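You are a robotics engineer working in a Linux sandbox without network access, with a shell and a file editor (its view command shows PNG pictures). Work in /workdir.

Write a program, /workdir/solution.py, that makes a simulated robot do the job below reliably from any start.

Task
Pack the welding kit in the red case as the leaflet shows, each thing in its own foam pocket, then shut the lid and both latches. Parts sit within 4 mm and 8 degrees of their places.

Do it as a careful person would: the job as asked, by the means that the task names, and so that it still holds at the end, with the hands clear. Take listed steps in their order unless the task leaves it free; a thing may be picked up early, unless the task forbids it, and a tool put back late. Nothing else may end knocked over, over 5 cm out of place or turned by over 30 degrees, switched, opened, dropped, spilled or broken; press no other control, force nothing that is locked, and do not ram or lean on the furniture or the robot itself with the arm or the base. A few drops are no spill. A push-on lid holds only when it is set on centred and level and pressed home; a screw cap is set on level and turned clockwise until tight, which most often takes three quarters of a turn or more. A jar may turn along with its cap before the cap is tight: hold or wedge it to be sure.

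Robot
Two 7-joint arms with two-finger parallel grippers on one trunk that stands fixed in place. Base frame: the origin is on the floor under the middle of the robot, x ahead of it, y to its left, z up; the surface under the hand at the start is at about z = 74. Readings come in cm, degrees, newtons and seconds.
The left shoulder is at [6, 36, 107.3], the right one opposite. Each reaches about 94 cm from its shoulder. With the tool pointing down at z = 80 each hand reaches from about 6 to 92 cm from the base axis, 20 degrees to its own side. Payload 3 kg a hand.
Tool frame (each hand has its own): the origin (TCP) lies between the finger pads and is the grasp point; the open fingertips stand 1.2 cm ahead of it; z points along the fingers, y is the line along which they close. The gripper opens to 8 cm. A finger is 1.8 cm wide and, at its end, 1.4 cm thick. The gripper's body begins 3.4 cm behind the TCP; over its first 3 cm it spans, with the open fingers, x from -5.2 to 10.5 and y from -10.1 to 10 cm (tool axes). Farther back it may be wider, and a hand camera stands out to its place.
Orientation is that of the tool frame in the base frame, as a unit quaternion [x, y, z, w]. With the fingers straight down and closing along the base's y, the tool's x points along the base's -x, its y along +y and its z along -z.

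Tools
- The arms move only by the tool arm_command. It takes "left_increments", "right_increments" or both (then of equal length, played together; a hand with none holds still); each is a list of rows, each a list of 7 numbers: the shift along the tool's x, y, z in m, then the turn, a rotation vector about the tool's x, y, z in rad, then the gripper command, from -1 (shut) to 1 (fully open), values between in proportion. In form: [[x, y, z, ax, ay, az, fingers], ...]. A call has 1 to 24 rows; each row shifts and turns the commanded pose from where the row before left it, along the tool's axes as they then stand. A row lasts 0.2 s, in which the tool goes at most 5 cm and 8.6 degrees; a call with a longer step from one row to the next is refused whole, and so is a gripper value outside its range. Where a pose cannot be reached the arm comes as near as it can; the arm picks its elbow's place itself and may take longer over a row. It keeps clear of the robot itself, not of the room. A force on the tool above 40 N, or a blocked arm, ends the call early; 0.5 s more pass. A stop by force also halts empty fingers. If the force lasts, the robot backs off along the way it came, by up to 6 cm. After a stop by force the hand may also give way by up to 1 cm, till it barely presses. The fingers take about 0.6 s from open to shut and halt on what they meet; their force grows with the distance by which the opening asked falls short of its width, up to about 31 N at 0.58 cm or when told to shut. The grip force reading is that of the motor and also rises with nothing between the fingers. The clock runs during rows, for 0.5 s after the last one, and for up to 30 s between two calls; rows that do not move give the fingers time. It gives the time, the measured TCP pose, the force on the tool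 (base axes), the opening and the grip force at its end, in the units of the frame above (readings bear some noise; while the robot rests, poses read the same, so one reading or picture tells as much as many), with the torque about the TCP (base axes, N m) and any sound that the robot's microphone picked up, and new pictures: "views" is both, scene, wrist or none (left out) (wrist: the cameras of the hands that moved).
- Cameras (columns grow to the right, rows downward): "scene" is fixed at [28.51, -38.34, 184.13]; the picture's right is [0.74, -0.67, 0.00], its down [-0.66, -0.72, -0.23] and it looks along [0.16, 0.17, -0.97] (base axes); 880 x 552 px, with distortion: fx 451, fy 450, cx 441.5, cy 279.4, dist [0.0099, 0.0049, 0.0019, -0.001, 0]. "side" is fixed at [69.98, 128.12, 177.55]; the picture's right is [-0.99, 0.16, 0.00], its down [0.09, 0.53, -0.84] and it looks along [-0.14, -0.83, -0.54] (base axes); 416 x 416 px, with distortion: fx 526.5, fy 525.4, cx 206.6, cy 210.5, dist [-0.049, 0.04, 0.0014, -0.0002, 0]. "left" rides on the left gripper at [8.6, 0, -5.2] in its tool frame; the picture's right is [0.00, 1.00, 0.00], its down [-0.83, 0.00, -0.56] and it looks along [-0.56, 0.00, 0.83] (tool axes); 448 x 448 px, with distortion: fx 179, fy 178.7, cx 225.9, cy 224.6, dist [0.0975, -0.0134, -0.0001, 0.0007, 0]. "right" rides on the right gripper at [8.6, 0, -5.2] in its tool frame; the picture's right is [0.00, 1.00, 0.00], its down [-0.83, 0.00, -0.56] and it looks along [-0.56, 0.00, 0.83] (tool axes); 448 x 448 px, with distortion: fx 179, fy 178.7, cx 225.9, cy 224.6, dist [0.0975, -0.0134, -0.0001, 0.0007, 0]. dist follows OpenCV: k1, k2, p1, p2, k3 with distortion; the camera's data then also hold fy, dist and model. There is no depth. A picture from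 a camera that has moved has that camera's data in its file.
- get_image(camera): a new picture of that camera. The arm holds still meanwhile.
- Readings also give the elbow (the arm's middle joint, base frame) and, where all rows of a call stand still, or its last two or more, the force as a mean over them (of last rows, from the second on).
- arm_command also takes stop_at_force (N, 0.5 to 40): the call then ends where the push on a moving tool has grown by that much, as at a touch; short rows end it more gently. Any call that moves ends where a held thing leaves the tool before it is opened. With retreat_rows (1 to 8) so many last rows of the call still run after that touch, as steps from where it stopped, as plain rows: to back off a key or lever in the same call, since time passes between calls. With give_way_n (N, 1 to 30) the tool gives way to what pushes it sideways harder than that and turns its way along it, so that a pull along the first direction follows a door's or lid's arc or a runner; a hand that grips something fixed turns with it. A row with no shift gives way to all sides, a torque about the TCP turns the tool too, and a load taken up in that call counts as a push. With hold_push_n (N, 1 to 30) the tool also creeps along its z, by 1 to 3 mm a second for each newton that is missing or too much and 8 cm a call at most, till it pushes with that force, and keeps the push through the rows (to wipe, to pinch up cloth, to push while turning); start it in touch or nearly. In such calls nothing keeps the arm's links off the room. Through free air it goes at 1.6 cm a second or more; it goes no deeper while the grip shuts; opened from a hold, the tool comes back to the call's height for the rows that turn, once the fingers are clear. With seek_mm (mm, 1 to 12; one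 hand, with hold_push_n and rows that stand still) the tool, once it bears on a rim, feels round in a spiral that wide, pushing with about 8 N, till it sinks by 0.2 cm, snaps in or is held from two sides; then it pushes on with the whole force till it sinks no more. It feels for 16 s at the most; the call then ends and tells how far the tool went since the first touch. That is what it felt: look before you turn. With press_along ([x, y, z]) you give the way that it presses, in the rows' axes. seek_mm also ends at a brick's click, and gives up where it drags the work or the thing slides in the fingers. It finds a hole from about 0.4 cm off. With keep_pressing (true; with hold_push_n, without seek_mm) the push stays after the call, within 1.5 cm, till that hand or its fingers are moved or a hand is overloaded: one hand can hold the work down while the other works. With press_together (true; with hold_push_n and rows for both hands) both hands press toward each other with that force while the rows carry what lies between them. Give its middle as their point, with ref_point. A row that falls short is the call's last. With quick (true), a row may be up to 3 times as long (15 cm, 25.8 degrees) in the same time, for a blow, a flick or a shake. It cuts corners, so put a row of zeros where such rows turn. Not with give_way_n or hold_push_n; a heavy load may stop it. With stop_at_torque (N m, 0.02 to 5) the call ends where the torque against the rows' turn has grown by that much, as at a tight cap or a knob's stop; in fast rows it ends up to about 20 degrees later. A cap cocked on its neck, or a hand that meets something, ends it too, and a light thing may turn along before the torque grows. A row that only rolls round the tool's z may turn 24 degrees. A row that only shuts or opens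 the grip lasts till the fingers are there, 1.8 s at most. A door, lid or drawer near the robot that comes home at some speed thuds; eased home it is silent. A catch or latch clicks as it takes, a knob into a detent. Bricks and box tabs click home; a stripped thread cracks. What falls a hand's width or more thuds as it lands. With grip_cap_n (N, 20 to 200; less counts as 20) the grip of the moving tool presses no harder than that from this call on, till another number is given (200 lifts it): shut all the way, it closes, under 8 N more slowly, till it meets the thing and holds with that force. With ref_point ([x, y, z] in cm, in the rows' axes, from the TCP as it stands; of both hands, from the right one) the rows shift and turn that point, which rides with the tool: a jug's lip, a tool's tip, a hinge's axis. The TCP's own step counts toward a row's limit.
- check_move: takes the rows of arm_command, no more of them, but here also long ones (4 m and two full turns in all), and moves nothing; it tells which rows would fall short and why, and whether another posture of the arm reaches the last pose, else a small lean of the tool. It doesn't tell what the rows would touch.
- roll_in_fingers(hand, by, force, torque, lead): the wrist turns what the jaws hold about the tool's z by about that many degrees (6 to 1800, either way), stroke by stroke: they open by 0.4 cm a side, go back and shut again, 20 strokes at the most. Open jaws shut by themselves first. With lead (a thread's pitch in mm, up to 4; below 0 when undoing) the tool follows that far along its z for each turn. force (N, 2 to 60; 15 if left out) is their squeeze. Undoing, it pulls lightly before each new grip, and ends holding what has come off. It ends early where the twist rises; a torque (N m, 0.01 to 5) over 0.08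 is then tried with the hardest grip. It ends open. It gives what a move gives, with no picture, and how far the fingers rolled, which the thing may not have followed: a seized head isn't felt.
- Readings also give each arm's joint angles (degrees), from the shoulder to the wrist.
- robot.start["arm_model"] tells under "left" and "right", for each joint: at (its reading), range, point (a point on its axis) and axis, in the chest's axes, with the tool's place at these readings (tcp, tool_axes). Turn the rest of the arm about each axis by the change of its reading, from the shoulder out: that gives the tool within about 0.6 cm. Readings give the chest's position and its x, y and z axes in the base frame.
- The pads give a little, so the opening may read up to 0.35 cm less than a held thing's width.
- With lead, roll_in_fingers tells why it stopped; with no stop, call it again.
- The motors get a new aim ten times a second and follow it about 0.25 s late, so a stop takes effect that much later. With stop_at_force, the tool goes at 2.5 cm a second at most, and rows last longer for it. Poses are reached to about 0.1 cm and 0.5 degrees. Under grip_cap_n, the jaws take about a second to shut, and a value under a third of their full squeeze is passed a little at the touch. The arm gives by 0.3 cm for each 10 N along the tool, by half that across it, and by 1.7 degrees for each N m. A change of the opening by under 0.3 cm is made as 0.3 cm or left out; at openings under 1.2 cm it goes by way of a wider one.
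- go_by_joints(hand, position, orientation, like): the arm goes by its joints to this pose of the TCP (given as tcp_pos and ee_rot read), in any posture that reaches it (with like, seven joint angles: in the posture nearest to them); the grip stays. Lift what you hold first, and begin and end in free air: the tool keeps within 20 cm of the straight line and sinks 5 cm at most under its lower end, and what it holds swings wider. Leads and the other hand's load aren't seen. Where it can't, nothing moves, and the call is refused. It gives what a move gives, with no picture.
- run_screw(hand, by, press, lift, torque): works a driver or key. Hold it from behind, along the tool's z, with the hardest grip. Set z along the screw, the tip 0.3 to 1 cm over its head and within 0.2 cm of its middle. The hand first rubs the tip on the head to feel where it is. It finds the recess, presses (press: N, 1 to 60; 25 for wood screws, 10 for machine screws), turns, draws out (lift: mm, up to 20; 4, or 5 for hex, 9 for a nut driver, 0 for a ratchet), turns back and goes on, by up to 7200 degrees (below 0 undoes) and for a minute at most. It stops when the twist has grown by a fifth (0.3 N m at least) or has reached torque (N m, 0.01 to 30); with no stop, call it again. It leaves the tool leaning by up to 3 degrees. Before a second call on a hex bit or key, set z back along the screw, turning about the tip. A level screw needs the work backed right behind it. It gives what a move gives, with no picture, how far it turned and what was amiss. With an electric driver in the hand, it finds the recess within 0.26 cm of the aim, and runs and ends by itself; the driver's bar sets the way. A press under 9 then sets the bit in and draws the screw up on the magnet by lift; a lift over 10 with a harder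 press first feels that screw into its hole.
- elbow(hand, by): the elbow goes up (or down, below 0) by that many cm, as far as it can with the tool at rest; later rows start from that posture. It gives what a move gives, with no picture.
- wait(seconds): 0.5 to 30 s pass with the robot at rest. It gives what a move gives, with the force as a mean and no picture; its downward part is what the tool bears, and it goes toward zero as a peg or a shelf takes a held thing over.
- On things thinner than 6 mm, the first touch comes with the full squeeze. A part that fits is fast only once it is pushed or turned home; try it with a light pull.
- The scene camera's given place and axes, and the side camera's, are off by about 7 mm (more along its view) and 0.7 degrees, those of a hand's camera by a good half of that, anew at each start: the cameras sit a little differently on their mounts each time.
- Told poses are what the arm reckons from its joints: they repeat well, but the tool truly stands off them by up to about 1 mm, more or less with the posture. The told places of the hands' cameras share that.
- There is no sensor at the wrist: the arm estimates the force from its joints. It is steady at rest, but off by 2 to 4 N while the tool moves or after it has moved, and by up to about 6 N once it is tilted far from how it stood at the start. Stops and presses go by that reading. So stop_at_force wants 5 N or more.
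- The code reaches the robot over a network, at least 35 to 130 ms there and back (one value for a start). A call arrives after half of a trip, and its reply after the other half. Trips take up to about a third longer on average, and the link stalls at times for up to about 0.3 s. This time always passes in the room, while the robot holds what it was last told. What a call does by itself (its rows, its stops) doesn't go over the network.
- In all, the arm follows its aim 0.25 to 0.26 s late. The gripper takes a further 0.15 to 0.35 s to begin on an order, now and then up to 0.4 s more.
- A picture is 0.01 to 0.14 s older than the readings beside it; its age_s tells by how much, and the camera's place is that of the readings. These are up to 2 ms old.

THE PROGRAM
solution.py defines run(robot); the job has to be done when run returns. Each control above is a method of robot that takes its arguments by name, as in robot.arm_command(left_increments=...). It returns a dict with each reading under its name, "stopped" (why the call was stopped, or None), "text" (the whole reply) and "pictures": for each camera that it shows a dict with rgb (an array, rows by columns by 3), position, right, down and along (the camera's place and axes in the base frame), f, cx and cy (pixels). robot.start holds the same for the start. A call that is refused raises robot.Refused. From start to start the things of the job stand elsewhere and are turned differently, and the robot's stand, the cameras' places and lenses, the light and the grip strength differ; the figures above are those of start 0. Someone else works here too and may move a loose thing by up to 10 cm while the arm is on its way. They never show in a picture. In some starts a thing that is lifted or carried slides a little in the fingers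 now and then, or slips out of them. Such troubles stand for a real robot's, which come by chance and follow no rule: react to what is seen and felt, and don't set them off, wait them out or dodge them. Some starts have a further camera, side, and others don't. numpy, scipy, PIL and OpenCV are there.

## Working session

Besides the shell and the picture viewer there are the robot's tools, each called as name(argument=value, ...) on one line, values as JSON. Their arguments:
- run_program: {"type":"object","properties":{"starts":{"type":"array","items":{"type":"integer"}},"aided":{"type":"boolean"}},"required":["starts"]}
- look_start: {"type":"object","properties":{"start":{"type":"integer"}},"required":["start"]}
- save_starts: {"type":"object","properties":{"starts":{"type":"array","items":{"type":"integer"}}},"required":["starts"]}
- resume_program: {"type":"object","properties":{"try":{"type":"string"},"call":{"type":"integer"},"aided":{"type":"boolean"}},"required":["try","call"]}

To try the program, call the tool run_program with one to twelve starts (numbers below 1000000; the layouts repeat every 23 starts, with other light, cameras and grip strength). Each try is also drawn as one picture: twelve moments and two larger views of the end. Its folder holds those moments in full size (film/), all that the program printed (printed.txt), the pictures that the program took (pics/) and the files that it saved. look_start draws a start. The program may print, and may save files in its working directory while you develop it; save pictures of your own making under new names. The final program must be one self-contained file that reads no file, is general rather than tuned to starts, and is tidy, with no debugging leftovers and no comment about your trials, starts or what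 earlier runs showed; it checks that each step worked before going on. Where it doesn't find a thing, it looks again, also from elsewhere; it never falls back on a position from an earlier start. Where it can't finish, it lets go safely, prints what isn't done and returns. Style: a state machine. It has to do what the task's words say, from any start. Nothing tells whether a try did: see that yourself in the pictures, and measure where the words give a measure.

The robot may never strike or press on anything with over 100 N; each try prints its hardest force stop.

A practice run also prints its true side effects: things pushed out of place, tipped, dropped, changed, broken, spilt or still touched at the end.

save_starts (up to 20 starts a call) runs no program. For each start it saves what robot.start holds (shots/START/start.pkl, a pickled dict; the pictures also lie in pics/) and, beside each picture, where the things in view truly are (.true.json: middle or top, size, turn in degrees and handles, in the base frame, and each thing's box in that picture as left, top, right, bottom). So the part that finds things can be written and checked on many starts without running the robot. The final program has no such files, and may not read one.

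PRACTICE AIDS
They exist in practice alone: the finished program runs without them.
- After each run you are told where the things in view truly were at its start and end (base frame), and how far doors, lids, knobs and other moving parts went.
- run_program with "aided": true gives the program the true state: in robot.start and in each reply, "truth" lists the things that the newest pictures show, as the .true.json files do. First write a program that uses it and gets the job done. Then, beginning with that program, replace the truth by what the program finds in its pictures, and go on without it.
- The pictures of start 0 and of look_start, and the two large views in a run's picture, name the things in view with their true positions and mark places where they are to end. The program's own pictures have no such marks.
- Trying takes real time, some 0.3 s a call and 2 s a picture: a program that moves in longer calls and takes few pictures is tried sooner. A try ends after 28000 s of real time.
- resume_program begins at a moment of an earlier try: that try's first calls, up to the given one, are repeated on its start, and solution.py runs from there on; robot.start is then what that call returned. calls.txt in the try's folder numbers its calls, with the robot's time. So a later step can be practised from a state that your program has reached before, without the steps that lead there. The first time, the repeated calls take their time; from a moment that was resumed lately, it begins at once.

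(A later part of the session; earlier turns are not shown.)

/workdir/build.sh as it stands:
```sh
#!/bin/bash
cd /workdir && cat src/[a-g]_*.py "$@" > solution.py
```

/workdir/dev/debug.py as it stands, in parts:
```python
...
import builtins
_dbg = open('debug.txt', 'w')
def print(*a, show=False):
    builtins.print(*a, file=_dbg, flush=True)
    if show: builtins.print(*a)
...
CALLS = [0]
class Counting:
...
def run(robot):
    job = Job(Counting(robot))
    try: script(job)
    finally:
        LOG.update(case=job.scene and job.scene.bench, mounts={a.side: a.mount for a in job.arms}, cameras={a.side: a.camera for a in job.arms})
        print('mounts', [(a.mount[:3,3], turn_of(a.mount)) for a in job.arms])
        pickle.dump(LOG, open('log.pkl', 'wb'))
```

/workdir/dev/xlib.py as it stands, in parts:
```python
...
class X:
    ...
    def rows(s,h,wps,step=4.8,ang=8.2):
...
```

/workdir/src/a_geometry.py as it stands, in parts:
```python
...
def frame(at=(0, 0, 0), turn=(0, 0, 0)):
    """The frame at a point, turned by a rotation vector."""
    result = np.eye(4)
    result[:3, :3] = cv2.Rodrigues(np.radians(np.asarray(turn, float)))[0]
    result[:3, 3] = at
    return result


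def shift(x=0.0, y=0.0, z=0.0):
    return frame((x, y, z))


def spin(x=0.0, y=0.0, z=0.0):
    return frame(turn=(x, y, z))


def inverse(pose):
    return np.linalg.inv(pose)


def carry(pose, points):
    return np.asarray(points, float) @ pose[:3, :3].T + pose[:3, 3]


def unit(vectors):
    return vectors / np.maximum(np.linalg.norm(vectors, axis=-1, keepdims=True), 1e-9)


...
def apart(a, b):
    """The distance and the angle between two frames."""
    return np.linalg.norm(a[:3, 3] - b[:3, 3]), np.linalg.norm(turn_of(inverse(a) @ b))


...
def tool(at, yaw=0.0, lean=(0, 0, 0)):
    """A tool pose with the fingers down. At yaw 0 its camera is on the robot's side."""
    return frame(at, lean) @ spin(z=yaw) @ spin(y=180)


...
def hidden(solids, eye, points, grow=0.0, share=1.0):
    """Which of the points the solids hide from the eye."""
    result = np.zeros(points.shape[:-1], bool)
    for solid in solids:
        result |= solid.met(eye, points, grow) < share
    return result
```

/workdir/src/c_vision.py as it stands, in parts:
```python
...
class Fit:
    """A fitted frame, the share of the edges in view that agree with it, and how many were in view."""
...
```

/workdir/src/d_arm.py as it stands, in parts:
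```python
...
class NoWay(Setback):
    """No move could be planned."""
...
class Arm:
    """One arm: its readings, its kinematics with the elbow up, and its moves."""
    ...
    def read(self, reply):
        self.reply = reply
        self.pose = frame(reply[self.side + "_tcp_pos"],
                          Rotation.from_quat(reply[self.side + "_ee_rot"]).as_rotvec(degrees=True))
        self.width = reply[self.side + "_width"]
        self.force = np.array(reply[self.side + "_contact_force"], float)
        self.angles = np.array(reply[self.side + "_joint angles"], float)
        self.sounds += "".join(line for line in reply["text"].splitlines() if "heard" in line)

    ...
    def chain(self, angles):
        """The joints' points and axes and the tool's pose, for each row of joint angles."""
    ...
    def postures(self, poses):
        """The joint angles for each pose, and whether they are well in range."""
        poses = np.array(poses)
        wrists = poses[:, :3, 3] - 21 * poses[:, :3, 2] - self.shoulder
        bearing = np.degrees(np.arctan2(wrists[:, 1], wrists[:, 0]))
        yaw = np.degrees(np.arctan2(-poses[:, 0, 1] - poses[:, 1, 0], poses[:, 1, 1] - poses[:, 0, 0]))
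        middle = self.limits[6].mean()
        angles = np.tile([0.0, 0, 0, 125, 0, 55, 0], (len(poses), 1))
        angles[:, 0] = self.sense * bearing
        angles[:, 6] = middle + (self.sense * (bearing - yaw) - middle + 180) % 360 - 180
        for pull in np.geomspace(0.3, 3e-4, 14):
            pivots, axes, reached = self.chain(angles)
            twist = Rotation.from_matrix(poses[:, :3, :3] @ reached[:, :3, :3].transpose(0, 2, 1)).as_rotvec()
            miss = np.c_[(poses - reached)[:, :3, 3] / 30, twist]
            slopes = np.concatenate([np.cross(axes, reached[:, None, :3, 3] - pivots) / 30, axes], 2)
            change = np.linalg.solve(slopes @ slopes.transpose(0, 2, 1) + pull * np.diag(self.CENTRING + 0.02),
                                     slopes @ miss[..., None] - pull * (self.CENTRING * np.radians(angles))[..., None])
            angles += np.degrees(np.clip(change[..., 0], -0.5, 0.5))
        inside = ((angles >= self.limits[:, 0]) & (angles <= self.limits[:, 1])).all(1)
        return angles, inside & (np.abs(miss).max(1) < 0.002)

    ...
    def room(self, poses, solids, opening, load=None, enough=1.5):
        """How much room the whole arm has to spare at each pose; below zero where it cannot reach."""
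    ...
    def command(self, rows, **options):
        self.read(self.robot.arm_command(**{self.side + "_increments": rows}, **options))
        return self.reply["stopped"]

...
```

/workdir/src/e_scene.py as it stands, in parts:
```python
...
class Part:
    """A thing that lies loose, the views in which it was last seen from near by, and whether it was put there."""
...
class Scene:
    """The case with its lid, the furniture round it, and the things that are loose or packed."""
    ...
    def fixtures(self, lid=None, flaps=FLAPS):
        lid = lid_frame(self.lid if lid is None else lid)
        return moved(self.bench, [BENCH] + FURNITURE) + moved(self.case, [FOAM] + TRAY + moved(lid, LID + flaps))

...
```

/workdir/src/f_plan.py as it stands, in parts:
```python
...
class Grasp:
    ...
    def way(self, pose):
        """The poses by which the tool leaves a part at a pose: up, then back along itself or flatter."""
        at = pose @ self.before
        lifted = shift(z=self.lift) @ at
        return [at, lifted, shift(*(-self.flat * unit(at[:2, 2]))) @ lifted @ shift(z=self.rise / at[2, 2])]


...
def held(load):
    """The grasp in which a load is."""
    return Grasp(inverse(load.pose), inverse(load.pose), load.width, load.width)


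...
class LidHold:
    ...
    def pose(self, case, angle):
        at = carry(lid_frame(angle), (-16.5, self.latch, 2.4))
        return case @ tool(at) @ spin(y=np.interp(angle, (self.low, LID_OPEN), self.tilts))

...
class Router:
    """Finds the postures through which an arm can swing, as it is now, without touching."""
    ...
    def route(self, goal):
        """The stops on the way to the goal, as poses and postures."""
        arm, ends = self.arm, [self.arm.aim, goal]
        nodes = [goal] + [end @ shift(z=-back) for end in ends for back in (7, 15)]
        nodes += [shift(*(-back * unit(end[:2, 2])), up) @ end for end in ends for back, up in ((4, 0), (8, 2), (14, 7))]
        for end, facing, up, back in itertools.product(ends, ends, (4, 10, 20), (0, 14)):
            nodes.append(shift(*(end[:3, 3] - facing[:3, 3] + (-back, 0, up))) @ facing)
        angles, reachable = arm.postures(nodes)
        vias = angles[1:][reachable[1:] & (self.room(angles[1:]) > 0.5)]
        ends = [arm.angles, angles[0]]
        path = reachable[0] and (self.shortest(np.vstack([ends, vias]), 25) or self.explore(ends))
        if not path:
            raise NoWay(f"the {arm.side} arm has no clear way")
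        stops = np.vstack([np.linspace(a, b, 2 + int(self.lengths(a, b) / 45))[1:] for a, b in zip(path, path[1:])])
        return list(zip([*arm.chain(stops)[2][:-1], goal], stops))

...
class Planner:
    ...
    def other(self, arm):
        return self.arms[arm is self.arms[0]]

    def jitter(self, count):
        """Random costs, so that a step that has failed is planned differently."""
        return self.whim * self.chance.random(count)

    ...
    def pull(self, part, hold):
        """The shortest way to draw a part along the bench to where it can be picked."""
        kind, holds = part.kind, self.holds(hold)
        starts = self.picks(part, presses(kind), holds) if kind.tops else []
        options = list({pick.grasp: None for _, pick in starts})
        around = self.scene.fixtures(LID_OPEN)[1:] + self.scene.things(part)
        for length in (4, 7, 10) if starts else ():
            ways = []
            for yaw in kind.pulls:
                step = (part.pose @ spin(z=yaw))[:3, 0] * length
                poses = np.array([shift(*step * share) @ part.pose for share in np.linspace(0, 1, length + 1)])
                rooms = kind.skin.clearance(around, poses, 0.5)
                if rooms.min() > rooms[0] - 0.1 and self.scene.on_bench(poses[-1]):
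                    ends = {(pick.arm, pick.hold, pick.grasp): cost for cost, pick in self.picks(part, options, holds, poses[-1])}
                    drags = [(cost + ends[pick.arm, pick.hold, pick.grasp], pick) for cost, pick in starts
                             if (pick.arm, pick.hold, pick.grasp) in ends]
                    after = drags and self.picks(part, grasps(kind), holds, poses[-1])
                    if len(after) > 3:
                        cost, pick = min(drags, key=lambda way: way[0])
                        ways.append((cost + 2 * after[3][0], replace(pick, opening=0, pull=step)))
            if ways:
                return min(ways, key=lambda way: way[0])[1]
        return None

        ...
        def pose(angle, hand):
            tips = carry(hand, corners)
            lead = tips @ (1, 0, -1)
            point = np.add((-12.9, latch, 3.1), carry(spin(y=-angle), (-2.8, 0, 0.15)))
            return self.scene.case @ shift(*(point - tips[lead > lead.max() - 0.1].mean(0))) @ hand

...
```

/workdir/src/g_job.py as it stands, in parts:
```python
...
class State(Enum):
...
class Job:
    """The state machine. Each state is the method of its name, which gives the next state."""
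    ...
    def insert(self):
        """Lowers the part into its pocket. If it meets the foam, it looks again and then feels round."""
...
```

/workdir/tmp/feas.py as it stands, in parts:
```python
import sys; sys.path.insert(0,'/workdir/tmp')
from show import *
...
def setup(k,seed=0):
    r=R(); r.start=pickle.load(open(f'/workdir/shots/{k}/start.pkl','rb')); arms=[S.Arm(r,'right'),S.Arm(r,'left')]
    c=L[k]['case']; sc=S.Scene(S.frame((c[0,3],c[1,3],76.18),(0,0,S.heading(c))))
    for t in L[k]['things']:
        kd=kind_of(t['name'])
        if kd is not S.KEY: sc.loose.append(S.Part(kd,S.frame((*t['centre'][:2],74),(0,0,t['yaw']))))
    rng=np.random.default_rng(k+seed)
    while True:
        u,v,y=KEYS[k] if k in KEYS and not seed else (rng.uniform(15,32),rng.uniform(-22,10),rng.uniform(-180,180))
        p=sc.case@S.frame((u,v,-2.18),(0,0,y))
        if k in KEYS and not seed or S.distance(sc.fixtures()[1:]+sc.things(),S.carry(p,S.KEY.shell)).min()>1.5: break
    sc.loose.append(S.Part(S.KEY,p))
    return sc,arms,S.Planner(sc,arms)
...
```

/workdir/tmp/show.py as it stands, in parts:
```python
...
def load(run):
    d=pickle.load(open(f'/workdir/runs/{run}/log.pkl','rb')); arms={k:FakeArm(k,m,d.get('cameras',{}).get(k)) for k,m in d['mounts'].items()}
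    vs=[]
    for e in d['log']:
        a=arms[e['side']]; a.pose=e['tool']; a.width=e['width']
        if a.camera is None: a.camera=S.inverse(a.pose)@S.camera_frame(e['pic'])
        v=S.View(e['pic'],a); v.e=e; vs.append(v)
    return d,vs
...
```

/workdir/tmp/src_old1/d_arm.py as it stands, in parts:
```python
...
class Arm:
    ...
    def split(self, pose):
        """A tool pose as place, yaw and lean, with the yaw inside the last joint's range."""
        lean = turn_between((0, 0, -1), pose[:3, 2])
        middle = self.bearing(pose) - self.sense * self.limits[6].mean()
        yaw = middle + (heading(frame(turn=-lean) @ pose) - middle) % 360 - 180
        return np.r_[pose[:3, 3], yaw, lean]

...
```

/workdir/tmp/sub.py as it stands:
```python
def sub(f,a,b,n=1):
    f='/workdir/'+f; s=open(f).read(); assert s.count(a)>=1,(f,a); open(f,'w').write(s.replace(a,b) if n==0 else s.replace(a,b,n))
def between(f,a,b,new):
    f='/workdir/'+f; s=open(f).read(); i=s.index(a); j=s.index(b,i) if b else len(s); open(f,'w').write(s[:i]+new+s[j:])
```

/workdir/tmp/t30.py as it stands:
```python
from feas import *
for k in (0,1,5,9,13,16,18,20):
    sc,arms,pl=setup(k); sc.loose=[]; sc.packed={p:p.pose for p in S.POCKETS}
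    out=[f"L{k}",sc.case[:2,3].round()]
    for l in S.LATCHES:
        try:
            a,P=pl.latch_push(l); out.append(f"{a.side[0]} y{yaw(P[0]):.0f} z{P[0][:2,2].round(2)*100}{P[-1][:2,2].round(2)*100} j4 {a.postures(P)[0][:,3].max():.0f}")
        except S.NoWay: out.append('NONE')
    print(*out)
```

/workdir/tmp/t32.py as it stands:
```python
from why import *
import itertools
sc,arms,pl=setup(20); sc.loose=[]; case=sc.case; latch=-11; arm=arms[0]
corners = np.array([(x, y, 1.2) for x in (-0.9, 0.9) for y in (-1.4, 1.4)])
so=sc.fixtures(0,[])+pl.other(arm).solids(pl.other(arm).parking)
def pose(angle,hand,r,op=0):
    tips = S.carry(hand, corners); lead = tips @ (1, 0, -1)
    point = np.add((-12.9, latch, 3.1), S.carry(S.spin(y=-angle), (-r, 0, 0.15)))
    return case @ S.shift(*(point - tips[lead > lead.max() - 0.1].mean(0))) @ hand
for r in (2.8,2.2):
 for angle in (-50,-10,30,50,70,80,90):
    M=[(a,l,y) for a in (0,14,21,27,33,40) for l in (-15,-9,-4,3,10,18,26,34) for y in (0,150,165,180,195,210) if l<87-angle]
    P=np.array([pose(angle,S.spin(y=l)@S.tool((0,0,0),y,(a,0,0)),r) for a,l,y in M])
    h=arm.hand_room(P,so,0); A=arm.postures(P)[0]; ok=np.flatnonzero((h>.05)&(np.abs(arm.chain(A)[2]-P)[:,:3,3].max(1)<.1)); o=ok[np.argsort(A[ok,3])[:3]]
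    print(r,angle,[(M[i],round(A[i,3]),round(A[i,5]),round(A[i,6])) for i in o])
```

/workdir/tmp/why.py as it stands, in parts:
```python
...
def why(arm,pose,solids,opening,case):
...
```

```bash
cd /workdir/tmp; python3 - <<'E'
from sub import *
f='src/d_arm.py'
sub(f,"        inside = ((angles >= self.limits","        angles[:, 6] = middle + (angles[:, 6] - middle + 180) % 360 - 180\n        inside = ((angles >= self.limits")
sub(f,"        angles[:, 6] = middle + (self.sense * (bearing - yaw) - middle + 180) % 360 - 180\n","        angles[:, 6] = self.sense * (bearing - yaw)\n")
between('src/f_plan.py',"        ways = []\n        for aside, yaw, arm",None,'''        for aside in (0, 14, 21, 27, 33, 39):
            ways = []
            for arm, yaw, side in itertools.product(self.arms, (0, 180, 165, 195), {aside, -aside}):
                poses = np.array([[pose(angle, spin(y=lean) @ tool((0, 0, 0), yaw, (side, 0, 0))) for lean in leans]
                                  for angle in angles])
                solids = self.scene.fixtures(0, []) + self.other(arm).solids(self.other(arm).parking)
                good = (arm.room(poses, solids, 0).reshape(poses.shape[:2]) > 0.05) & (leans < 87 - angles[:, None])
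                chosen = good.argmax(1)
                arc = list(poses[np.arange(len(angles)), chosen])
                if good.any(1).all() and np.ptp(arm.postures(arc)[0][:, 6]) < 120:
                    ways.append((leans[chosen].max() + abs((yaw + 90) % 180 - 90) + 0.01 * yaw + 9 * self.jitter(1)[0], arm, arc))
            if ways:
                return min(ways, key=lambda way: way[0])[1:]
        raise NoWay("no arm reaches the latch")
''')
E
cd ..; ./build.sh dev/debug.py; cd tmp;  python3 t30.py | tail -4
cat > fake.py <<'E'
"""kinematic fake robot; vision is replaced by the truth"""
import sys,os; sys.path.insert(0,'/workdir/tmp')
k=int(sys.argv[1]); seed=int(sys.argv[2]) if len(sys.argv)>2 else 0
os.makedirs(f'/workdir/tmp/fake/{k}',exist_ok=True); os.chdir(f'/workdir/tmp/fake/{k}')
from feas import *
from scipy.spatial.transform import Rotation as Ro
W,karms,_=setup(k,seed); K={a.side:a for a in karms}; W.held={}
class Robot:
    class Refused(Exception): pass
    def __init__(s): s.start=pickle.load(open(f'/workdir/shots/{k}/start.pkl','rb')); s.t=0; s.sw=0
    def reply(s,text=''):
        r=dict(stopped=None,text=text,time=s.t,pictures={})
        for n,a in K.items():
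            r.update({n+'_tcp_pos':a.pose[:3,3],n+'_ee_rot':Ro.from_matrix(a.pose[:3,:3]).as_quat(),n+'_width':a.width,n+'_contact_force':[0,0,0],n+'_joint angles':a.angles})
        return r
    def arm_command(s,grip_cap_n=None,**kw):
        n='left' if 'left_increments' in kw else 'right'; a=K[n]; rows=kw[n+'_increments']; text=''
        for r in rows:
            assert np.linalg.norm(r[:3])<=.05 and np.degrees(np.linalg.norm(r[3:6]))<8.6
            a.pose=a.pose@S.frame(np.array(r[:3])*100,np.degrees(r[3:6])); s.t+=.2
        s.t+=.6; op=(rows[-1][6]+1)*4
        if any(any(r[:6]) for r in rows):
            an,ok=a.postures([a.pose]); a.angles=an[0]
            if not ok[0]: S.print('  !! out of reach',n,an[0].round())
        if grip_cap_n:
            if op>0.01:
                if n in W.held:
                    p,rel=W.held.pop(n); p.pose=a.pose@rel
                    if p.pose[2,3]<74.3: p.pose[2,3]=74; W.loose.append(p)
                a.width=op
            elif grip_cap_n==20: a.width=3.0
            elif a.pose[2,3]<79:
                pl=job.plan; p=min(W.loose,key=lambda p:S.apart(p.pose,pl.part.pose)[0]); W.loose.remove(p); W.held[n]=(p,S.inverse(pl.grasp.after)); a.width=pl.grasp.width-.1
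            else: a.width=0
        if job.resume is S.State.LATCH: text='heard: click'
        return s.reply(text)
    def go_by_joints(s,hand,position,orientation,like):
        a=K[hand]; P=a.chain(np.linspace(a.angles,like,20))[2][:,:3,3]; lo=min(a.pose[2,3],position[2])
        d=S.unit(P[-1]-P[0]); off=np.linalg.norm((P-P[0])-np.clip((P-P[0])@d,0,np.linalg.norm(P[-1]-P[0]))[:,None]*d,axis=1).max()
        if off>20 or P[:,2].min()<lo-5: S.print('  !! would refuse',off,lo-P[:,2].min())
        a.pose=S.frame(position,Ro.from_quat(orientation).as_rotvec(degrees=True)); a.angles=np.array(like); s.t+=3; s.sw+=1
        return s.reply()
class V:
    def __init__(s,arm): s.arm=arm; s.eye=S.carry(arm.pose,S.CAMERA_AT)
S.Arm.look=lambda s: V(s)
S.spot_case=lambda v: W.case
S.Scene.fit_case=lambda s,*a,**kw: S.Fit(W.case,1,100)
def near(p): return min([q for q in W.loose if q.kind is p.kind],key=lambda q:S.apart(p.pose,q.pose)[0])
def fit_part(s,views,p,*a):
    if getattr(p,'pulled',0): near(p).pose=p.pose
    return S.Fit(near(p).pose.copy(),1,100)
S.Scene.fit_part=fit_part
S.Scene.identify=lambda s,v,p:(p.kind,fit_part(s,v,p))
S.Scene.fit_packed=lambda s,v,po:S.Fit(s.case@s.packed[po],1,100)
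S.Scene.shows_lid_shut=lambda s,v:False
def detect(s,views):
    for p in W.loose:
        if not any(S.apart(p.pose,q.pose)[0]<1 for q in s.loose) and any(np.linalg.norm(v.eye-p.pose[:3,3])<30 and not S.hidden(s.fixtures(),v.eye,p.pose[None,:3,3]+(0,0,1.5)).any() for v in views): s.loose.append(S.Part(p.kind,p.pose.copy()))
S.Scene.detect=detect
S.Job.fit_load=lambda s,arm,*a:S.Fit(arm.load.pose,1,100)
_pull=S.Job.pull
def pull(s): s.plan.part.pulled=1; return _pull(s)
S.Job.pull=pull
_ex=S.Router.explore
def ex(s,e):
    t=time.process_time(); r=_ex(s,e); S.print('  !! explore',s.arm.side,r and len(r),round(time.process_time()-t),[S.carry(S.inverse(W.case),p[:3,3]).round() for p in s.arm.chain(np.array(e))[2]]); return r
S.Router.explore=ex
_sl=S.Job.take_lid; N=[0]
def tl(s,h): N[0]+=1; _sl(s,h)
S.Job.take_lid=tl
S.Fit.__str__=lambda s:''
r=Robot(); job=S.Job(S.Counting(r)); job.run()
T=open('debug.txt').read().split('\n'); bad=[l for l in T if '!!' in l or 'no look' in l or l[:4].isupper() and l[0]!='[']
print(f"L{k} t{r.t:.0f} cpu{time.process_time():.0f} swings{r.sw} lid{N[0]} set{sum('] SET_DOWN' in l for l in T)}",T[-2][:60]); [print('   ',l[:150]) for l in bad[:7]]
E
(OMP_NUM_THREADS=1 timeout 570 python3 fake.py 12 > f1.txt 2>&1 & OMP_NUM_THREADS=1 timeout 570 python3 fake.py 20 > f2.txt 2>&1; wait); tail -n 12 f1.txt f2.txt
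```

```text
L13 [ 47. -29.] r y2 z[-30.  24.][15. 24.] j4 171 l y-0 z[26.  0.][26.  0.] j4 121
L16 [ 51. -14.] l y-0 z[26.  0.][26.  0.] j4 103 l y-0 z[26.  0.][26.  0.] j4 142
L18 [ 51. -24.] l y0 z[26. -0.][26. -0.] j4 74 l y0 z[26. -0.][26. -0.] j4 127
L20 [ 41. -35.] NONE l y0 z[26. -0.][26. -0.] j4 112
==> f1.txt <==
  File "/workdir/tmp/fake.py", line 72, in <module>
    r=Robot(); job=S.Job(S.Counting(r)); job.run()
                                         ~~~~~~~^^
  File "/workdir/solution.py", line 1528, in run
    state = getattr(self, state.name.lower())()
  File "/workdir/solution.py", line 1687, in find_case
    note(self, "spot", found, scene.case)
    ~~~~^^^^^^^^^^^^^^^^^^^^^^^^^^^^^^^^^
  File "/workdir/solution.py", line 2019, in note
    LOG['notes'].append((n, what, f.pose, a[2].name if len(a) > 2 else None, job.scene.case.copy()))
                                                                             ^^^^^^^^^^^^^^
AttributeError: 'NoneType' object has no attribute 'case'

==> f2.txt <==
  File "/workdir/tmp/fake.py", line 72, in <module>
    r=Robot(); job=S.Job(S.Counting(r)); job.run()
                                         ~~~~~~~^^
  File "/workdir/solution.py", line 1528, in run
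    state = getattr(self, state.name.lower())()
  File "/workdir/solution.py", line 1687, in find_case
    note(self, "spot", found, scene.case)
    ~~~~^^^^^^^^^^^^^^^^^^^^^^^^^^^^^^^^^
  File "/workdir/solution.py", line 2019, in note
    LOG['notes'].append((n, what, f.pose, a[2].name if len(a) > 2 else None, job.scene.case.copy()))
                                                                             ^^^^^^^^^^^^^^
AttributeError: 'NoneType' object has no attribute 'case'
```

```bash
cd /workdir/tmp; sed -i 's/job.scene.case.copy()))/job.scene and job.scene.case.copy()))/' ../dev/debug.py; cd ..; ./build.sh dev/debug.py; cd tmp; cat >> t32.py <<'E'
print()
for a,y in ((33,180),(39,180),(33,165),(39,165),(33,0),(39,0)):
  for angle in (60,80,90):
    print(a,y,angle,[why(arm,pose(angle,S.spin(y=l)@S.tool((0,0,0),y,(a,0,0)),2.8),so,0,case) for l in (-15,-9,-4)])
E
python3 t32.py | tail -19; (OMP_NUM_THREADS=1 timeout 570 python3 fake.py 12 > f1.txt 2>&1 & OMP_NUM_THREADS=1 timeout 570 python3 fake.py 20 > f2.txt 2>&1; wait); tail -n 12 f1.txt f2.txt
```

```text
33 180 60 ['reach j4=172', 'reach j4=171', '0.7 palm/[-12   0   3]']
33 180 80 ['0.4 palm/[  0 -19  -1]', '0.2 palm/[-12   0   3]', '-0.1 palm/[-12   0   3]']
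33 180 90 ['-0.0 palm/[  0 -19  -1]', '-0.1 palm/[  0 -19  -1]', '-0.2 palm/[0 0 5]']
39 180 60 ['0.0 palm/[13 52 -4]', '0.3 palm/[13 52 -4]', '0.5 palm/[0 0 5]']
39 180 80 ['-0.4 palm/[13 52 -4]', '-0.1 palm/[13 52 -4]', '-0.4 palm/[-12   0   3]']
39 180 90 ['-0.4 palm/[13 52 -4]', '-0.5 palm/[-12   0   3]', '-0.5 palm/[0 0 5]']
33 165 60 ['reach j4=172', '0.3 cam/[0 0 5]', '-0.4 cam/[0 0 5]']
33 165 80 ['0.6 palm/[13 52 -4]', '-0.0 cam/[0 0 5]', '-0.4 cam/[0 0 5]']
33 165 90 ['0.6 palm/[13 52 -4]', '-0.1 cam/[0 0 5]', '-0.5 cam/[0 0 5]']
39 165 60 ['0.1 palm/[13 52 -4]', '-0.2 cam/[0 0 5]', '-0.5 cam/[0 0 5]']
39 165 80 ['-0.3 palm/[13 52 -4]', '-0.4 cam/[0 0 5]', '-0.5 cam/[0 0 5]']
39 165 90 ['-0.3 palm/[13 52 -4]', '-0.4 cam/[0 0 5]', '-0.4 cam/[0 0 5]']
33 0 60 ['reach j4=172', 'reach j4=171', '0.2 palm/[-12   0   3]']
33 0 80 ['0.3 palm/[-12   0   3]', '0.0 palm/[-12   0   3]', '-0.2 palm/[-12   0   3]']
33 0 90 ['-0.0 palm/[  0 -19  -1]', '-0.1 palm/[  0 -19  -1]', '-0.3 palm/[-12   0   3]']
39 0 60 ['0.0 palm/[13 52 -4]', '0.2 palm/[-12   0   3]', '-0.1 palm/[-12   0   3]']
39 0 80 ['-0.4 palm/[13 52 -4]', '-0.3 palm/[0 0 5]', '-0.5 palm/[0 0 5]']
39 0 90 ['-0.4 palm/[13 52 -4]', '-0.5 palm/[-12   0   3]', '-0.5 palm/[0 0 5]']
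==> f1.txt <==
L12 t1189 cpu75 swings223 lid4 set3 The kit is packed, the lid shut and both latches closed.
      !! explore right 3 2 [array([  5., -35.,   7.]), array([4., 7., 8.])]
      !! explore left 3 0 [array([19., 12.,  6.]), array([-9., 45., 51.])]
      !! explore left 3 0 [array([22., 46.,  6.]), array([ 3., 16.,  8.])]
      !! explore left 4 1 [array([  2., -13.,   8.]), array([13., 36.,  5.])]
      !! explore left 3 1 [array([ 4., 36.,  6.]), array([  2., -15.,   8.])]
      !! explore left 3 0 [array([-15.,  42.,   7.]), array([  2., -17.,   8.])]
      !! explore right 3 0 [array([ 13., -31.,   7.]), array([  8., -24.,   4.])]

==> f2.txt <==
L20 t1374 cpu112 swings260 lid6 set4 Not done: close a latch, close a latch
      !! explore left 3 0 [array([-4., 71., 51.]), array([-3.,  3., 23.])]
      !! explore left 3 0 [array([-4., 71., 51.]), array([25., 43., 14.])]
      !! explore left 3 0 [array([16., 11., 31.]), array([-4., 71., 51.])]
      !! explore right 3 0 [array([-3., -1., 51.]), array([16., 16.,  5.])]
      !! explore right 4 1 [array([20., 16.,  6.]), array([-3., -1., 51.])]
      !! explore left 4 1 [array([ 3., 16.,  7.]), array([22., 40.,  5.])]
      !! explore left 3 0 [array([15., 35.,  6.]), array([ 3., 12.,  7.])]
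```

```bash
cd /workdir/tmp; python3 - <<'E'
from sub import *
sub('src/f_plan.py',"(0, 180, 165, 195), {aside","(0, 180, -15, 15, 165, 195), {aside")
sub('src/f_plan.py',"np.vstack([ends, vias]), 25)","np.vstack([ends, vias]), 150)")
E
cd ..; ./build.sh dev/debug.py; cd tmp; cat > allfake.sh <<'E'
cd /workdir/tmp; rm -f fk_*.txt; echo $@ | tr ' ' '\n' | OMP_NUM_THREADS=1 xargs -P2 -I{} sh -c 'timeout 900 python3 fake.py {} $SEED > fk_{}.txt 2>&1'; for k in $@; do tail -n 8 fk_$k.txt; done
E
chmod +x allfake.sh; ./allfake.sh 20 12 3 7 19 14
```

```text
Still running in the background as job /tmp/bash_jobs.1000/1d9394f0317d (pid 5473).
```

```bash
sleep 100; cd /workdir/tmp; tail -n 8 fk_*.txt; ps aux | grep fake.py | head
```

```text
==> fk_12.txt <==
L12 t1198 cpu78 swings226 lid4 set3 The kit is packed, the lid shut and both latches closed.
      !! explore left 4 1 [array([19., 12.,  6.]), array([-9., 45., 51.])]
      !! explore left 3 1 [array([  2., -13.,   8.]), array([13., 36.,  5.])]
      !! explore left 3 0 [array([ 9., 26.,  6.]), array([ -2., -11.,   7.])]

==> fk_14.txt <==
L14 t1440 cpu220 swings289 lid6 set3 The kit is packed, the lid shut and both latches closed.
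      !! explore left None 8 [array([27., 18.,  3.]), array([18., 32.,  6.])]
    SET_DOWN: the left arm has no clear way
      !! explore left None 8 [array([27., 18.,  3.]), array([-9., 46., 51.])]
    RECOVER: the left arm has no clear way
      !! explore left None 9 [array([27., 18.,  3.]), array([-9., 46., 51.])]
    RECOVER: the left arm has no clear way
      !! explore left None 8 [array([27., 18.,  3.]), array([-9., 46., 51.])]

==> fk_19.txt <==
L19 t1344 cpu114 swings255 lid6 set4 The kit is packed, the lid shut and both latches closed.
      !! explore right 3 0 [array([ -5., -34.,  18.]), array([  4., -34.,   7.])]
      !! explore right 7 4 [array([ 16., -11.,   7.]), array([ 24., -10.,   2.])]
      !! explore right None 18 [array([ 24., -10.,   2.]), array([  7., -31.,   5.])]
    SET_DOWN: the right arm has no clear way
      !! explore right 5 7 [array([ 24., -10.,   2.]), array([-13., -21.,  51.])]
      !! explore left 4 1 [array([11., 40.,  6.]), array([ -2., -11.,   7.])]
      !! explore right 3 0 [array([-13., -21.,  51.]), array([16., 10.,  7.])]

==> fk_20.txt <==
L20 t1377 cpu117 swings261 lid6 set4 Not done: close a latch, close a latch
      !! explore left 3 0 [array([-4., 71., 51.]), array([-3.,  3., 23.])]
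      !! explore left 4 0 [array([16., 11., 31.]), array([-4., 71., 51.])]
      !! explore right 5 2 [array([ 23., -12.,   2.]), array([  4., -30.,   5.])]
      !! explore right 3 1 [array([-3., -1., 51.]), array([16.,  7.,  6.])]
      !! explore right 4 2 [array([19.,  6.,  7.]), array([  5., -31.,   6.])]
    LATCH: no arm reaches the latch
    LATCH: no arm reaches the latch

==> fk_3.txt <==
L3 t1355 cpu223 swings265 lid6 set2 Not done: pack the stand foot, pack the key, shut the lid, c
      !! explore right 11 2 [array([-18., -27.,  51.]), array([ 26., -12.,   3.])]
      !! explore right 8 1 [array([23., -9.,  3.]), array([-18., -27.,  51.])]
      !! explore right 3 1 [array([ 16., -10.,   7.]), array([24., -9.,  3.])]
      !! explore right 5 3 [array([24., -9.,  3.]), array([ 13., -30.,   6.])]
      !! explore right 3 2 [array([-18., -27.,  51.]), array([21.,  6.,  4.])]
      !! explore right None 12 [array([21.,  6.,  4.]), array([26.,  4.,  3.])]
    PICK: the right arm has no clear way

==> fk_7.txt <==
L7 t1793 cpu314 swings386 lid8 set2 The kit is packed, the lid shut and both latches closed.
      !! explore right 3 0 [array([  3., -34.,  18.]), array([ 11., -34.,   7.])]
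      !! explore right 3 0 [array([ 11., -34.,   7.]), array([ -9., -26.,  51.])]
      !! explore left 3 1 [array([19., 13.,  6.]), array([-8., 46., 51.])]
       no look (24, -16) no camera gets a view of that place
    INSPECT: no camera gets a view of that place
      !! explore right 27 6 [array([ -9., -26.,  51.]), array([32., -8.,  2.])]
      !! explore right 29 4 [array([ 28., -13.,   2.]), array([ -9., -26.,  51.])]
agent     5529  0.0  0.0   4320  2656 ?        S    19:25   0:00 grep fake.py
```

```bash
cd /workdir/tmp; grep -n -B6 -m1 "explore left None" fake/14/debug.txt | cut -c1-170; grep -n -B8 -m1 "explore right None" fake/3/debug.txt| cut -c1-170;  grep -n -B5 -m1 "explore right None" fake/19/debug.txt| cut -c1-170; grep -B3 -A3 "no camera" fake/7/debug.txt | cut -c1-170 | tail -22
python3 - <<'E'
from sub import *
sub('tmp/fake.py',"    t=time.process_time(); r=_ex(s,e);","    t=time.process_time(); r=_ex(s,e)\n    if not r or len(r)>4: pickle.dump((k,s.arm.side,s.arm.aim,s.arm.angles,s.arm.opening,s.arm.width,s.arm.load and (s.arm.load.kind.name,s.arm.load.pose,s.arm.load.width),s.solids,e),open(f'/workdir/tmp/fake/route_{k}_{S.CALLS[0]}.pkl','wb'))\n   ")
E
python3 t32.py >/dev/null; cat > t33.py <<'E'
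from why import *
sc,arms,pl=setup(20); sc.loose=[]; case=sc.case; latch=-11; arm=arms[0]
corners = np.array([(x, y, 1.2) for x in (-0.9, 0.9) for y in (-1.4, 1.4)])
so=sc.fixtures(0,[])+pl.other(arm).solids(pl.other(arm).parking)
def pose(angle,hand,r,op=0):
    tips = S.carry(hand, corners); lead = tips @ (1, 0, -1)
    point = np.add((-12.9, latch, 3.1), S.carry(S.spin(y=-angle), (-r, 0, 0.15)))
    return case @ S.shift(*(point - tips[lead > lead.max() - 0.1].mean(0))) @ hand
angles, leans = np.array([-50, *range(-10, 91, 10)]), np.array([-15, -9, -4, 3, 10, 18, 26, 34])
for r in (2.8,2.4):
 for a in (27,33,39):
  for y in (0,-15,165,180):
    P=np.array([[pose(an,S.spin(y=l)@S.tool((0,0,0),y,(a,0,0)),r) for l in leans] for an in angles])
    R=np.where(leans<87-angles[:,None],arm.room(P,so,0).reshape(P.shape[:2]),-1); print(r,a,y,R.max(1))
E
python3 t33.py
```

```text
184-   #-1 inspect 1.00 n100 d[0. 0. 0.] r[0. 0. 0.] z74.00
185-[922s cpu123 call378] CHOOSE standfoot(28,18,130)
186-[922s cpu127 call378] PICK stand foot [27.9 18. ] left yaw-172 slant52 skew58 open6.8 lid12  
187-   #-1 hover 1.00 n100 d[0. 0. 0.] r[0. 0. 0.] z74.00
188-   #-1 last 1.00 n100 d[0. 0. 0.] r[0. 0. 0.] z74.00
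189-[931s cpu127 call383] SET_DOWN 
190:  !! explore left None 8 [array([27., 18.,  3.]), array([18., 32.,  6.])]
207-   #-1 check 1.00 n100 d[0. 0. 0.] r[0. 0. 0.] z75.18
208-[1208s cpu70 call482] CHOOSE 
209-   #-1 case 1.00 n100 d[0. 0. 0.] r[0. 0. 0.] z76.18
210-[1233s cpu74 call492] INSPECT stand foot [28.3  5.7] right yaw-122 slant46 skew48 open5.4 lid12  
211-  !! explore right 3 2 [array([-18., -27.,  51.]), array([21.,  6.,  4.])]
212-   #-1 inspect 1.00 n100 d[0. 0. 0.] r[0. 0. 0.] z74.00
213-[1246s cpu77 call497] CHOOSE key(20,-27,-73) standfoot(28,6,-74)
214-[1246s cpu81 call497] PICK stand foot [28.3  5.7] right yaw-122 slant46 skew48 open5.4 lid12  
215:  !! explore right None 12 [array([21.,  6.,  4.]), array([26.,  4.,  3.])]
170-[933s cpu57 call376] PICK marker [ 24.4 -11.2] right yaw-132 slant28 skew48 open5.8 lid12  
171-  !! explore right 7 4 [array([ 16., -11.,   7.]), array([ 24., -10.,   2.])]
172-   #-1 hover 1.00 n100 d[0. 0. 0.] r[0. 0. 0.] z74.00
173-   #-1 last 1.00 n100 d[0. 0. 0.] r[0. 0. 0.] z74.00
174-[960s cpu61 call387] SET_DOWN 
175:  !! explore right None 18 [array([ 24., -10.,   2.]), array([  7., -31.,   5.])]
[812s cpu33 call329] CHOOSE 
[812s cpu33 call329] SEARCH 
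   #-1 case 1.00 n100 d[0. 0. 0.] r[0. 0. 0.] z76.18
   no look (24, -16) no camera gets a view of that place
[960s cpu38 call381] CHOOSE standfoot(11,49,-77) standfoot(14,28,163) key(26,7,100) marker(35,-9,-16)
[984s cpu102 call389] INSPECT marker [34.6 -9.3] right yaw149 slant52 skew0 open0.0 lid105.0  [-4.1 -5.7  0. ]
INSPECT: no camera gets a view of that place
[984s cpu102 call389] RECOVER 
   #-1 case 1.00 n100 d[0. 0. 0.] r[0. 0. 0.] z76.18
[995s cpu102 call394] CHOOSE standfoot(11,49,-77) standfoot(14,28,163) key(26,7,100) marker(35,-9,-16)
2.8 27 0 [ 1.5  1.5  1.3  0.8  0.3 -0.2  0.2 -0.2 -0.5 -0.1 -0.3  0. ]
2.8 27 -15 [ 1.5  0.4 -0.1 -0.4 -0.4 -0.4 -0.3 -0.4 -0.4 -0.4 -0.3 -0.1]
2.8 27 165 [-0.4 -0.5 -0.5 -0.5 -0.4 -0.4 -0.4 -0.4 -0.4 -0.5 -0.2  0.4]
2.8 27 180 [-0.4 -0.4 -0.5 -0.3 -0.3 -0.4 -0.3 -0.3 -0.4 -0.1 -0.2  0. ]
2.8 33 0 [ 1.5  1.5  1.5  1.2  0.8  0.3  0.5  0.1  0.3  0.6  0.3 -0. ]
2.8 33 -15 [ 1.5  1.5  1.2  0.7  0.2  0.3 -0.1  0.   0.   0.1 -0.1 -0.2]
2.8 33 165 [-0.5 -0.5 -0.5 -0.4 -0.4 -0.3 -0.5 -0.1  0.3  0.8  0.6  0.6]
2.8 33 180 [-0.4 -0.5 -0.5 -0.4 -0.4 -0.5  0.5  0.1  0.7  0.8  0.4 -0. ]
2.8 39 0 [ 1.4  1.5  1.5  1.5  1.5  1.4  0.9  0.6  0.2 -0.1 -0.2 -0.4]
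2.8 39 -15 [ 1.5  1.5  1.5  1.3  1.1  0.7  0.7  0.3 -0.  -0.3 -0.2 -0.4]
2.8 39 165 [-0.5 -0.4 -0.5 -0.4  1.3  0.9  0.8  0.4  0.1 -0.1 -0.3 -0.3]
2.8 39 180 [ 1.3  1.5  1.5  1.5  1.5  1.5  1.2  0.8  0.5  0.1 -0.1 -0.3]
2.4 27 0 [ 1.2  1.5  1.3  0.9  0.4  0.   0.4  0.1 -0.1 -0.3  0.1 -0.1]
2.4 27 -15 [ 1.5  0.3 -0.1 -0.4 -0.4  0.3 -0.  -0.3 -0.4 -0.3 -0.4  0.1]
2.4 27 165 [-0.4 -0.5 -0.5 -0.4 -0.5 -0.3 -0.5 -0.4 -0.5 -0.5 -0.4  0.1]
2.4 27 180 [-0.5 -0.4 -0.5 -0.5 -0.3 -0.4 -0.5 -0.4 -0.4 -0.4  0.1 -0.1]
2.4 33 0 [ 1.1  1.5  1.5  1.3  0.9  1.1  0.7  0.4  0.6  0.6  0.4 -0. ]
2.4 33 -15 [1.5 1.5 1.2 0.7 0.9 0.5 0.1 0.3 0.1 0.2 0.3 0.2]
2.4 33 165 [-0.5 -0.5 -0.5 -0.4 -0.5 -0.5 -0.5  0.3 -0.   0.5  1.   0.8]
2.4 33 180 [-0.4 -0.4 -0.5 -0.4 -0.5  1.1  0.8  0.4  0.8  0.7  0.4 -0. ]
2.4 39 0 [ 1.2  1.5  1.5  1.5  1.5  1.5  1.2  0.8  0.5  0.3  0.  -0.3]
2.4 39 -15 [ 1.5  1.5  1.5  1.4  1.3  1.   0.9  0.6  0.3  0.  -0.1 -0.2]
2.4 39 165 [-0.5 -0.4 -0.5 -0.4  1.5  1.4  1.   0.7  0.5  0.3  0.1  0.1]
2.4 39 180 [ 1.2  1.5  1.5  1.5  1.5  1.5  1.2  0.9  0.6  0.3  0.  -0.3]
```

```bash
cd /workdir; ls; wc -l src/*.py dev/*.py; cat build.sh
```

```text
build.sh
debug.txt
dev
pics
runs
shots
solution.py
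src
start0
tmp
   237 src/a_geometry.py
   233 src/b_models.py
   217 src/c_vision.py
   206 src/d_arm.py
   121 src/e_scene.py
   462 src/f_plan.py
   506 src/g_job.py
    61 dev/debug.py
    16 dev/e1.py
    42 dev/e2.py
    20 dev/e3.py
    17 dev/e4.py
    19 dev/e5.py
   128 dev/j1.py
    31 dev/j2.py
    51 dev/k1.py
    26 dev/k2.py
    36 dev/k3.py
    12 dev/k4.py
    22 dev/k5.py
    40 dev/xlib.py
  2503 total
#!/bin/bash
cd /workdir && cat src/[a-g]_*.py "$@" > solution.py
```

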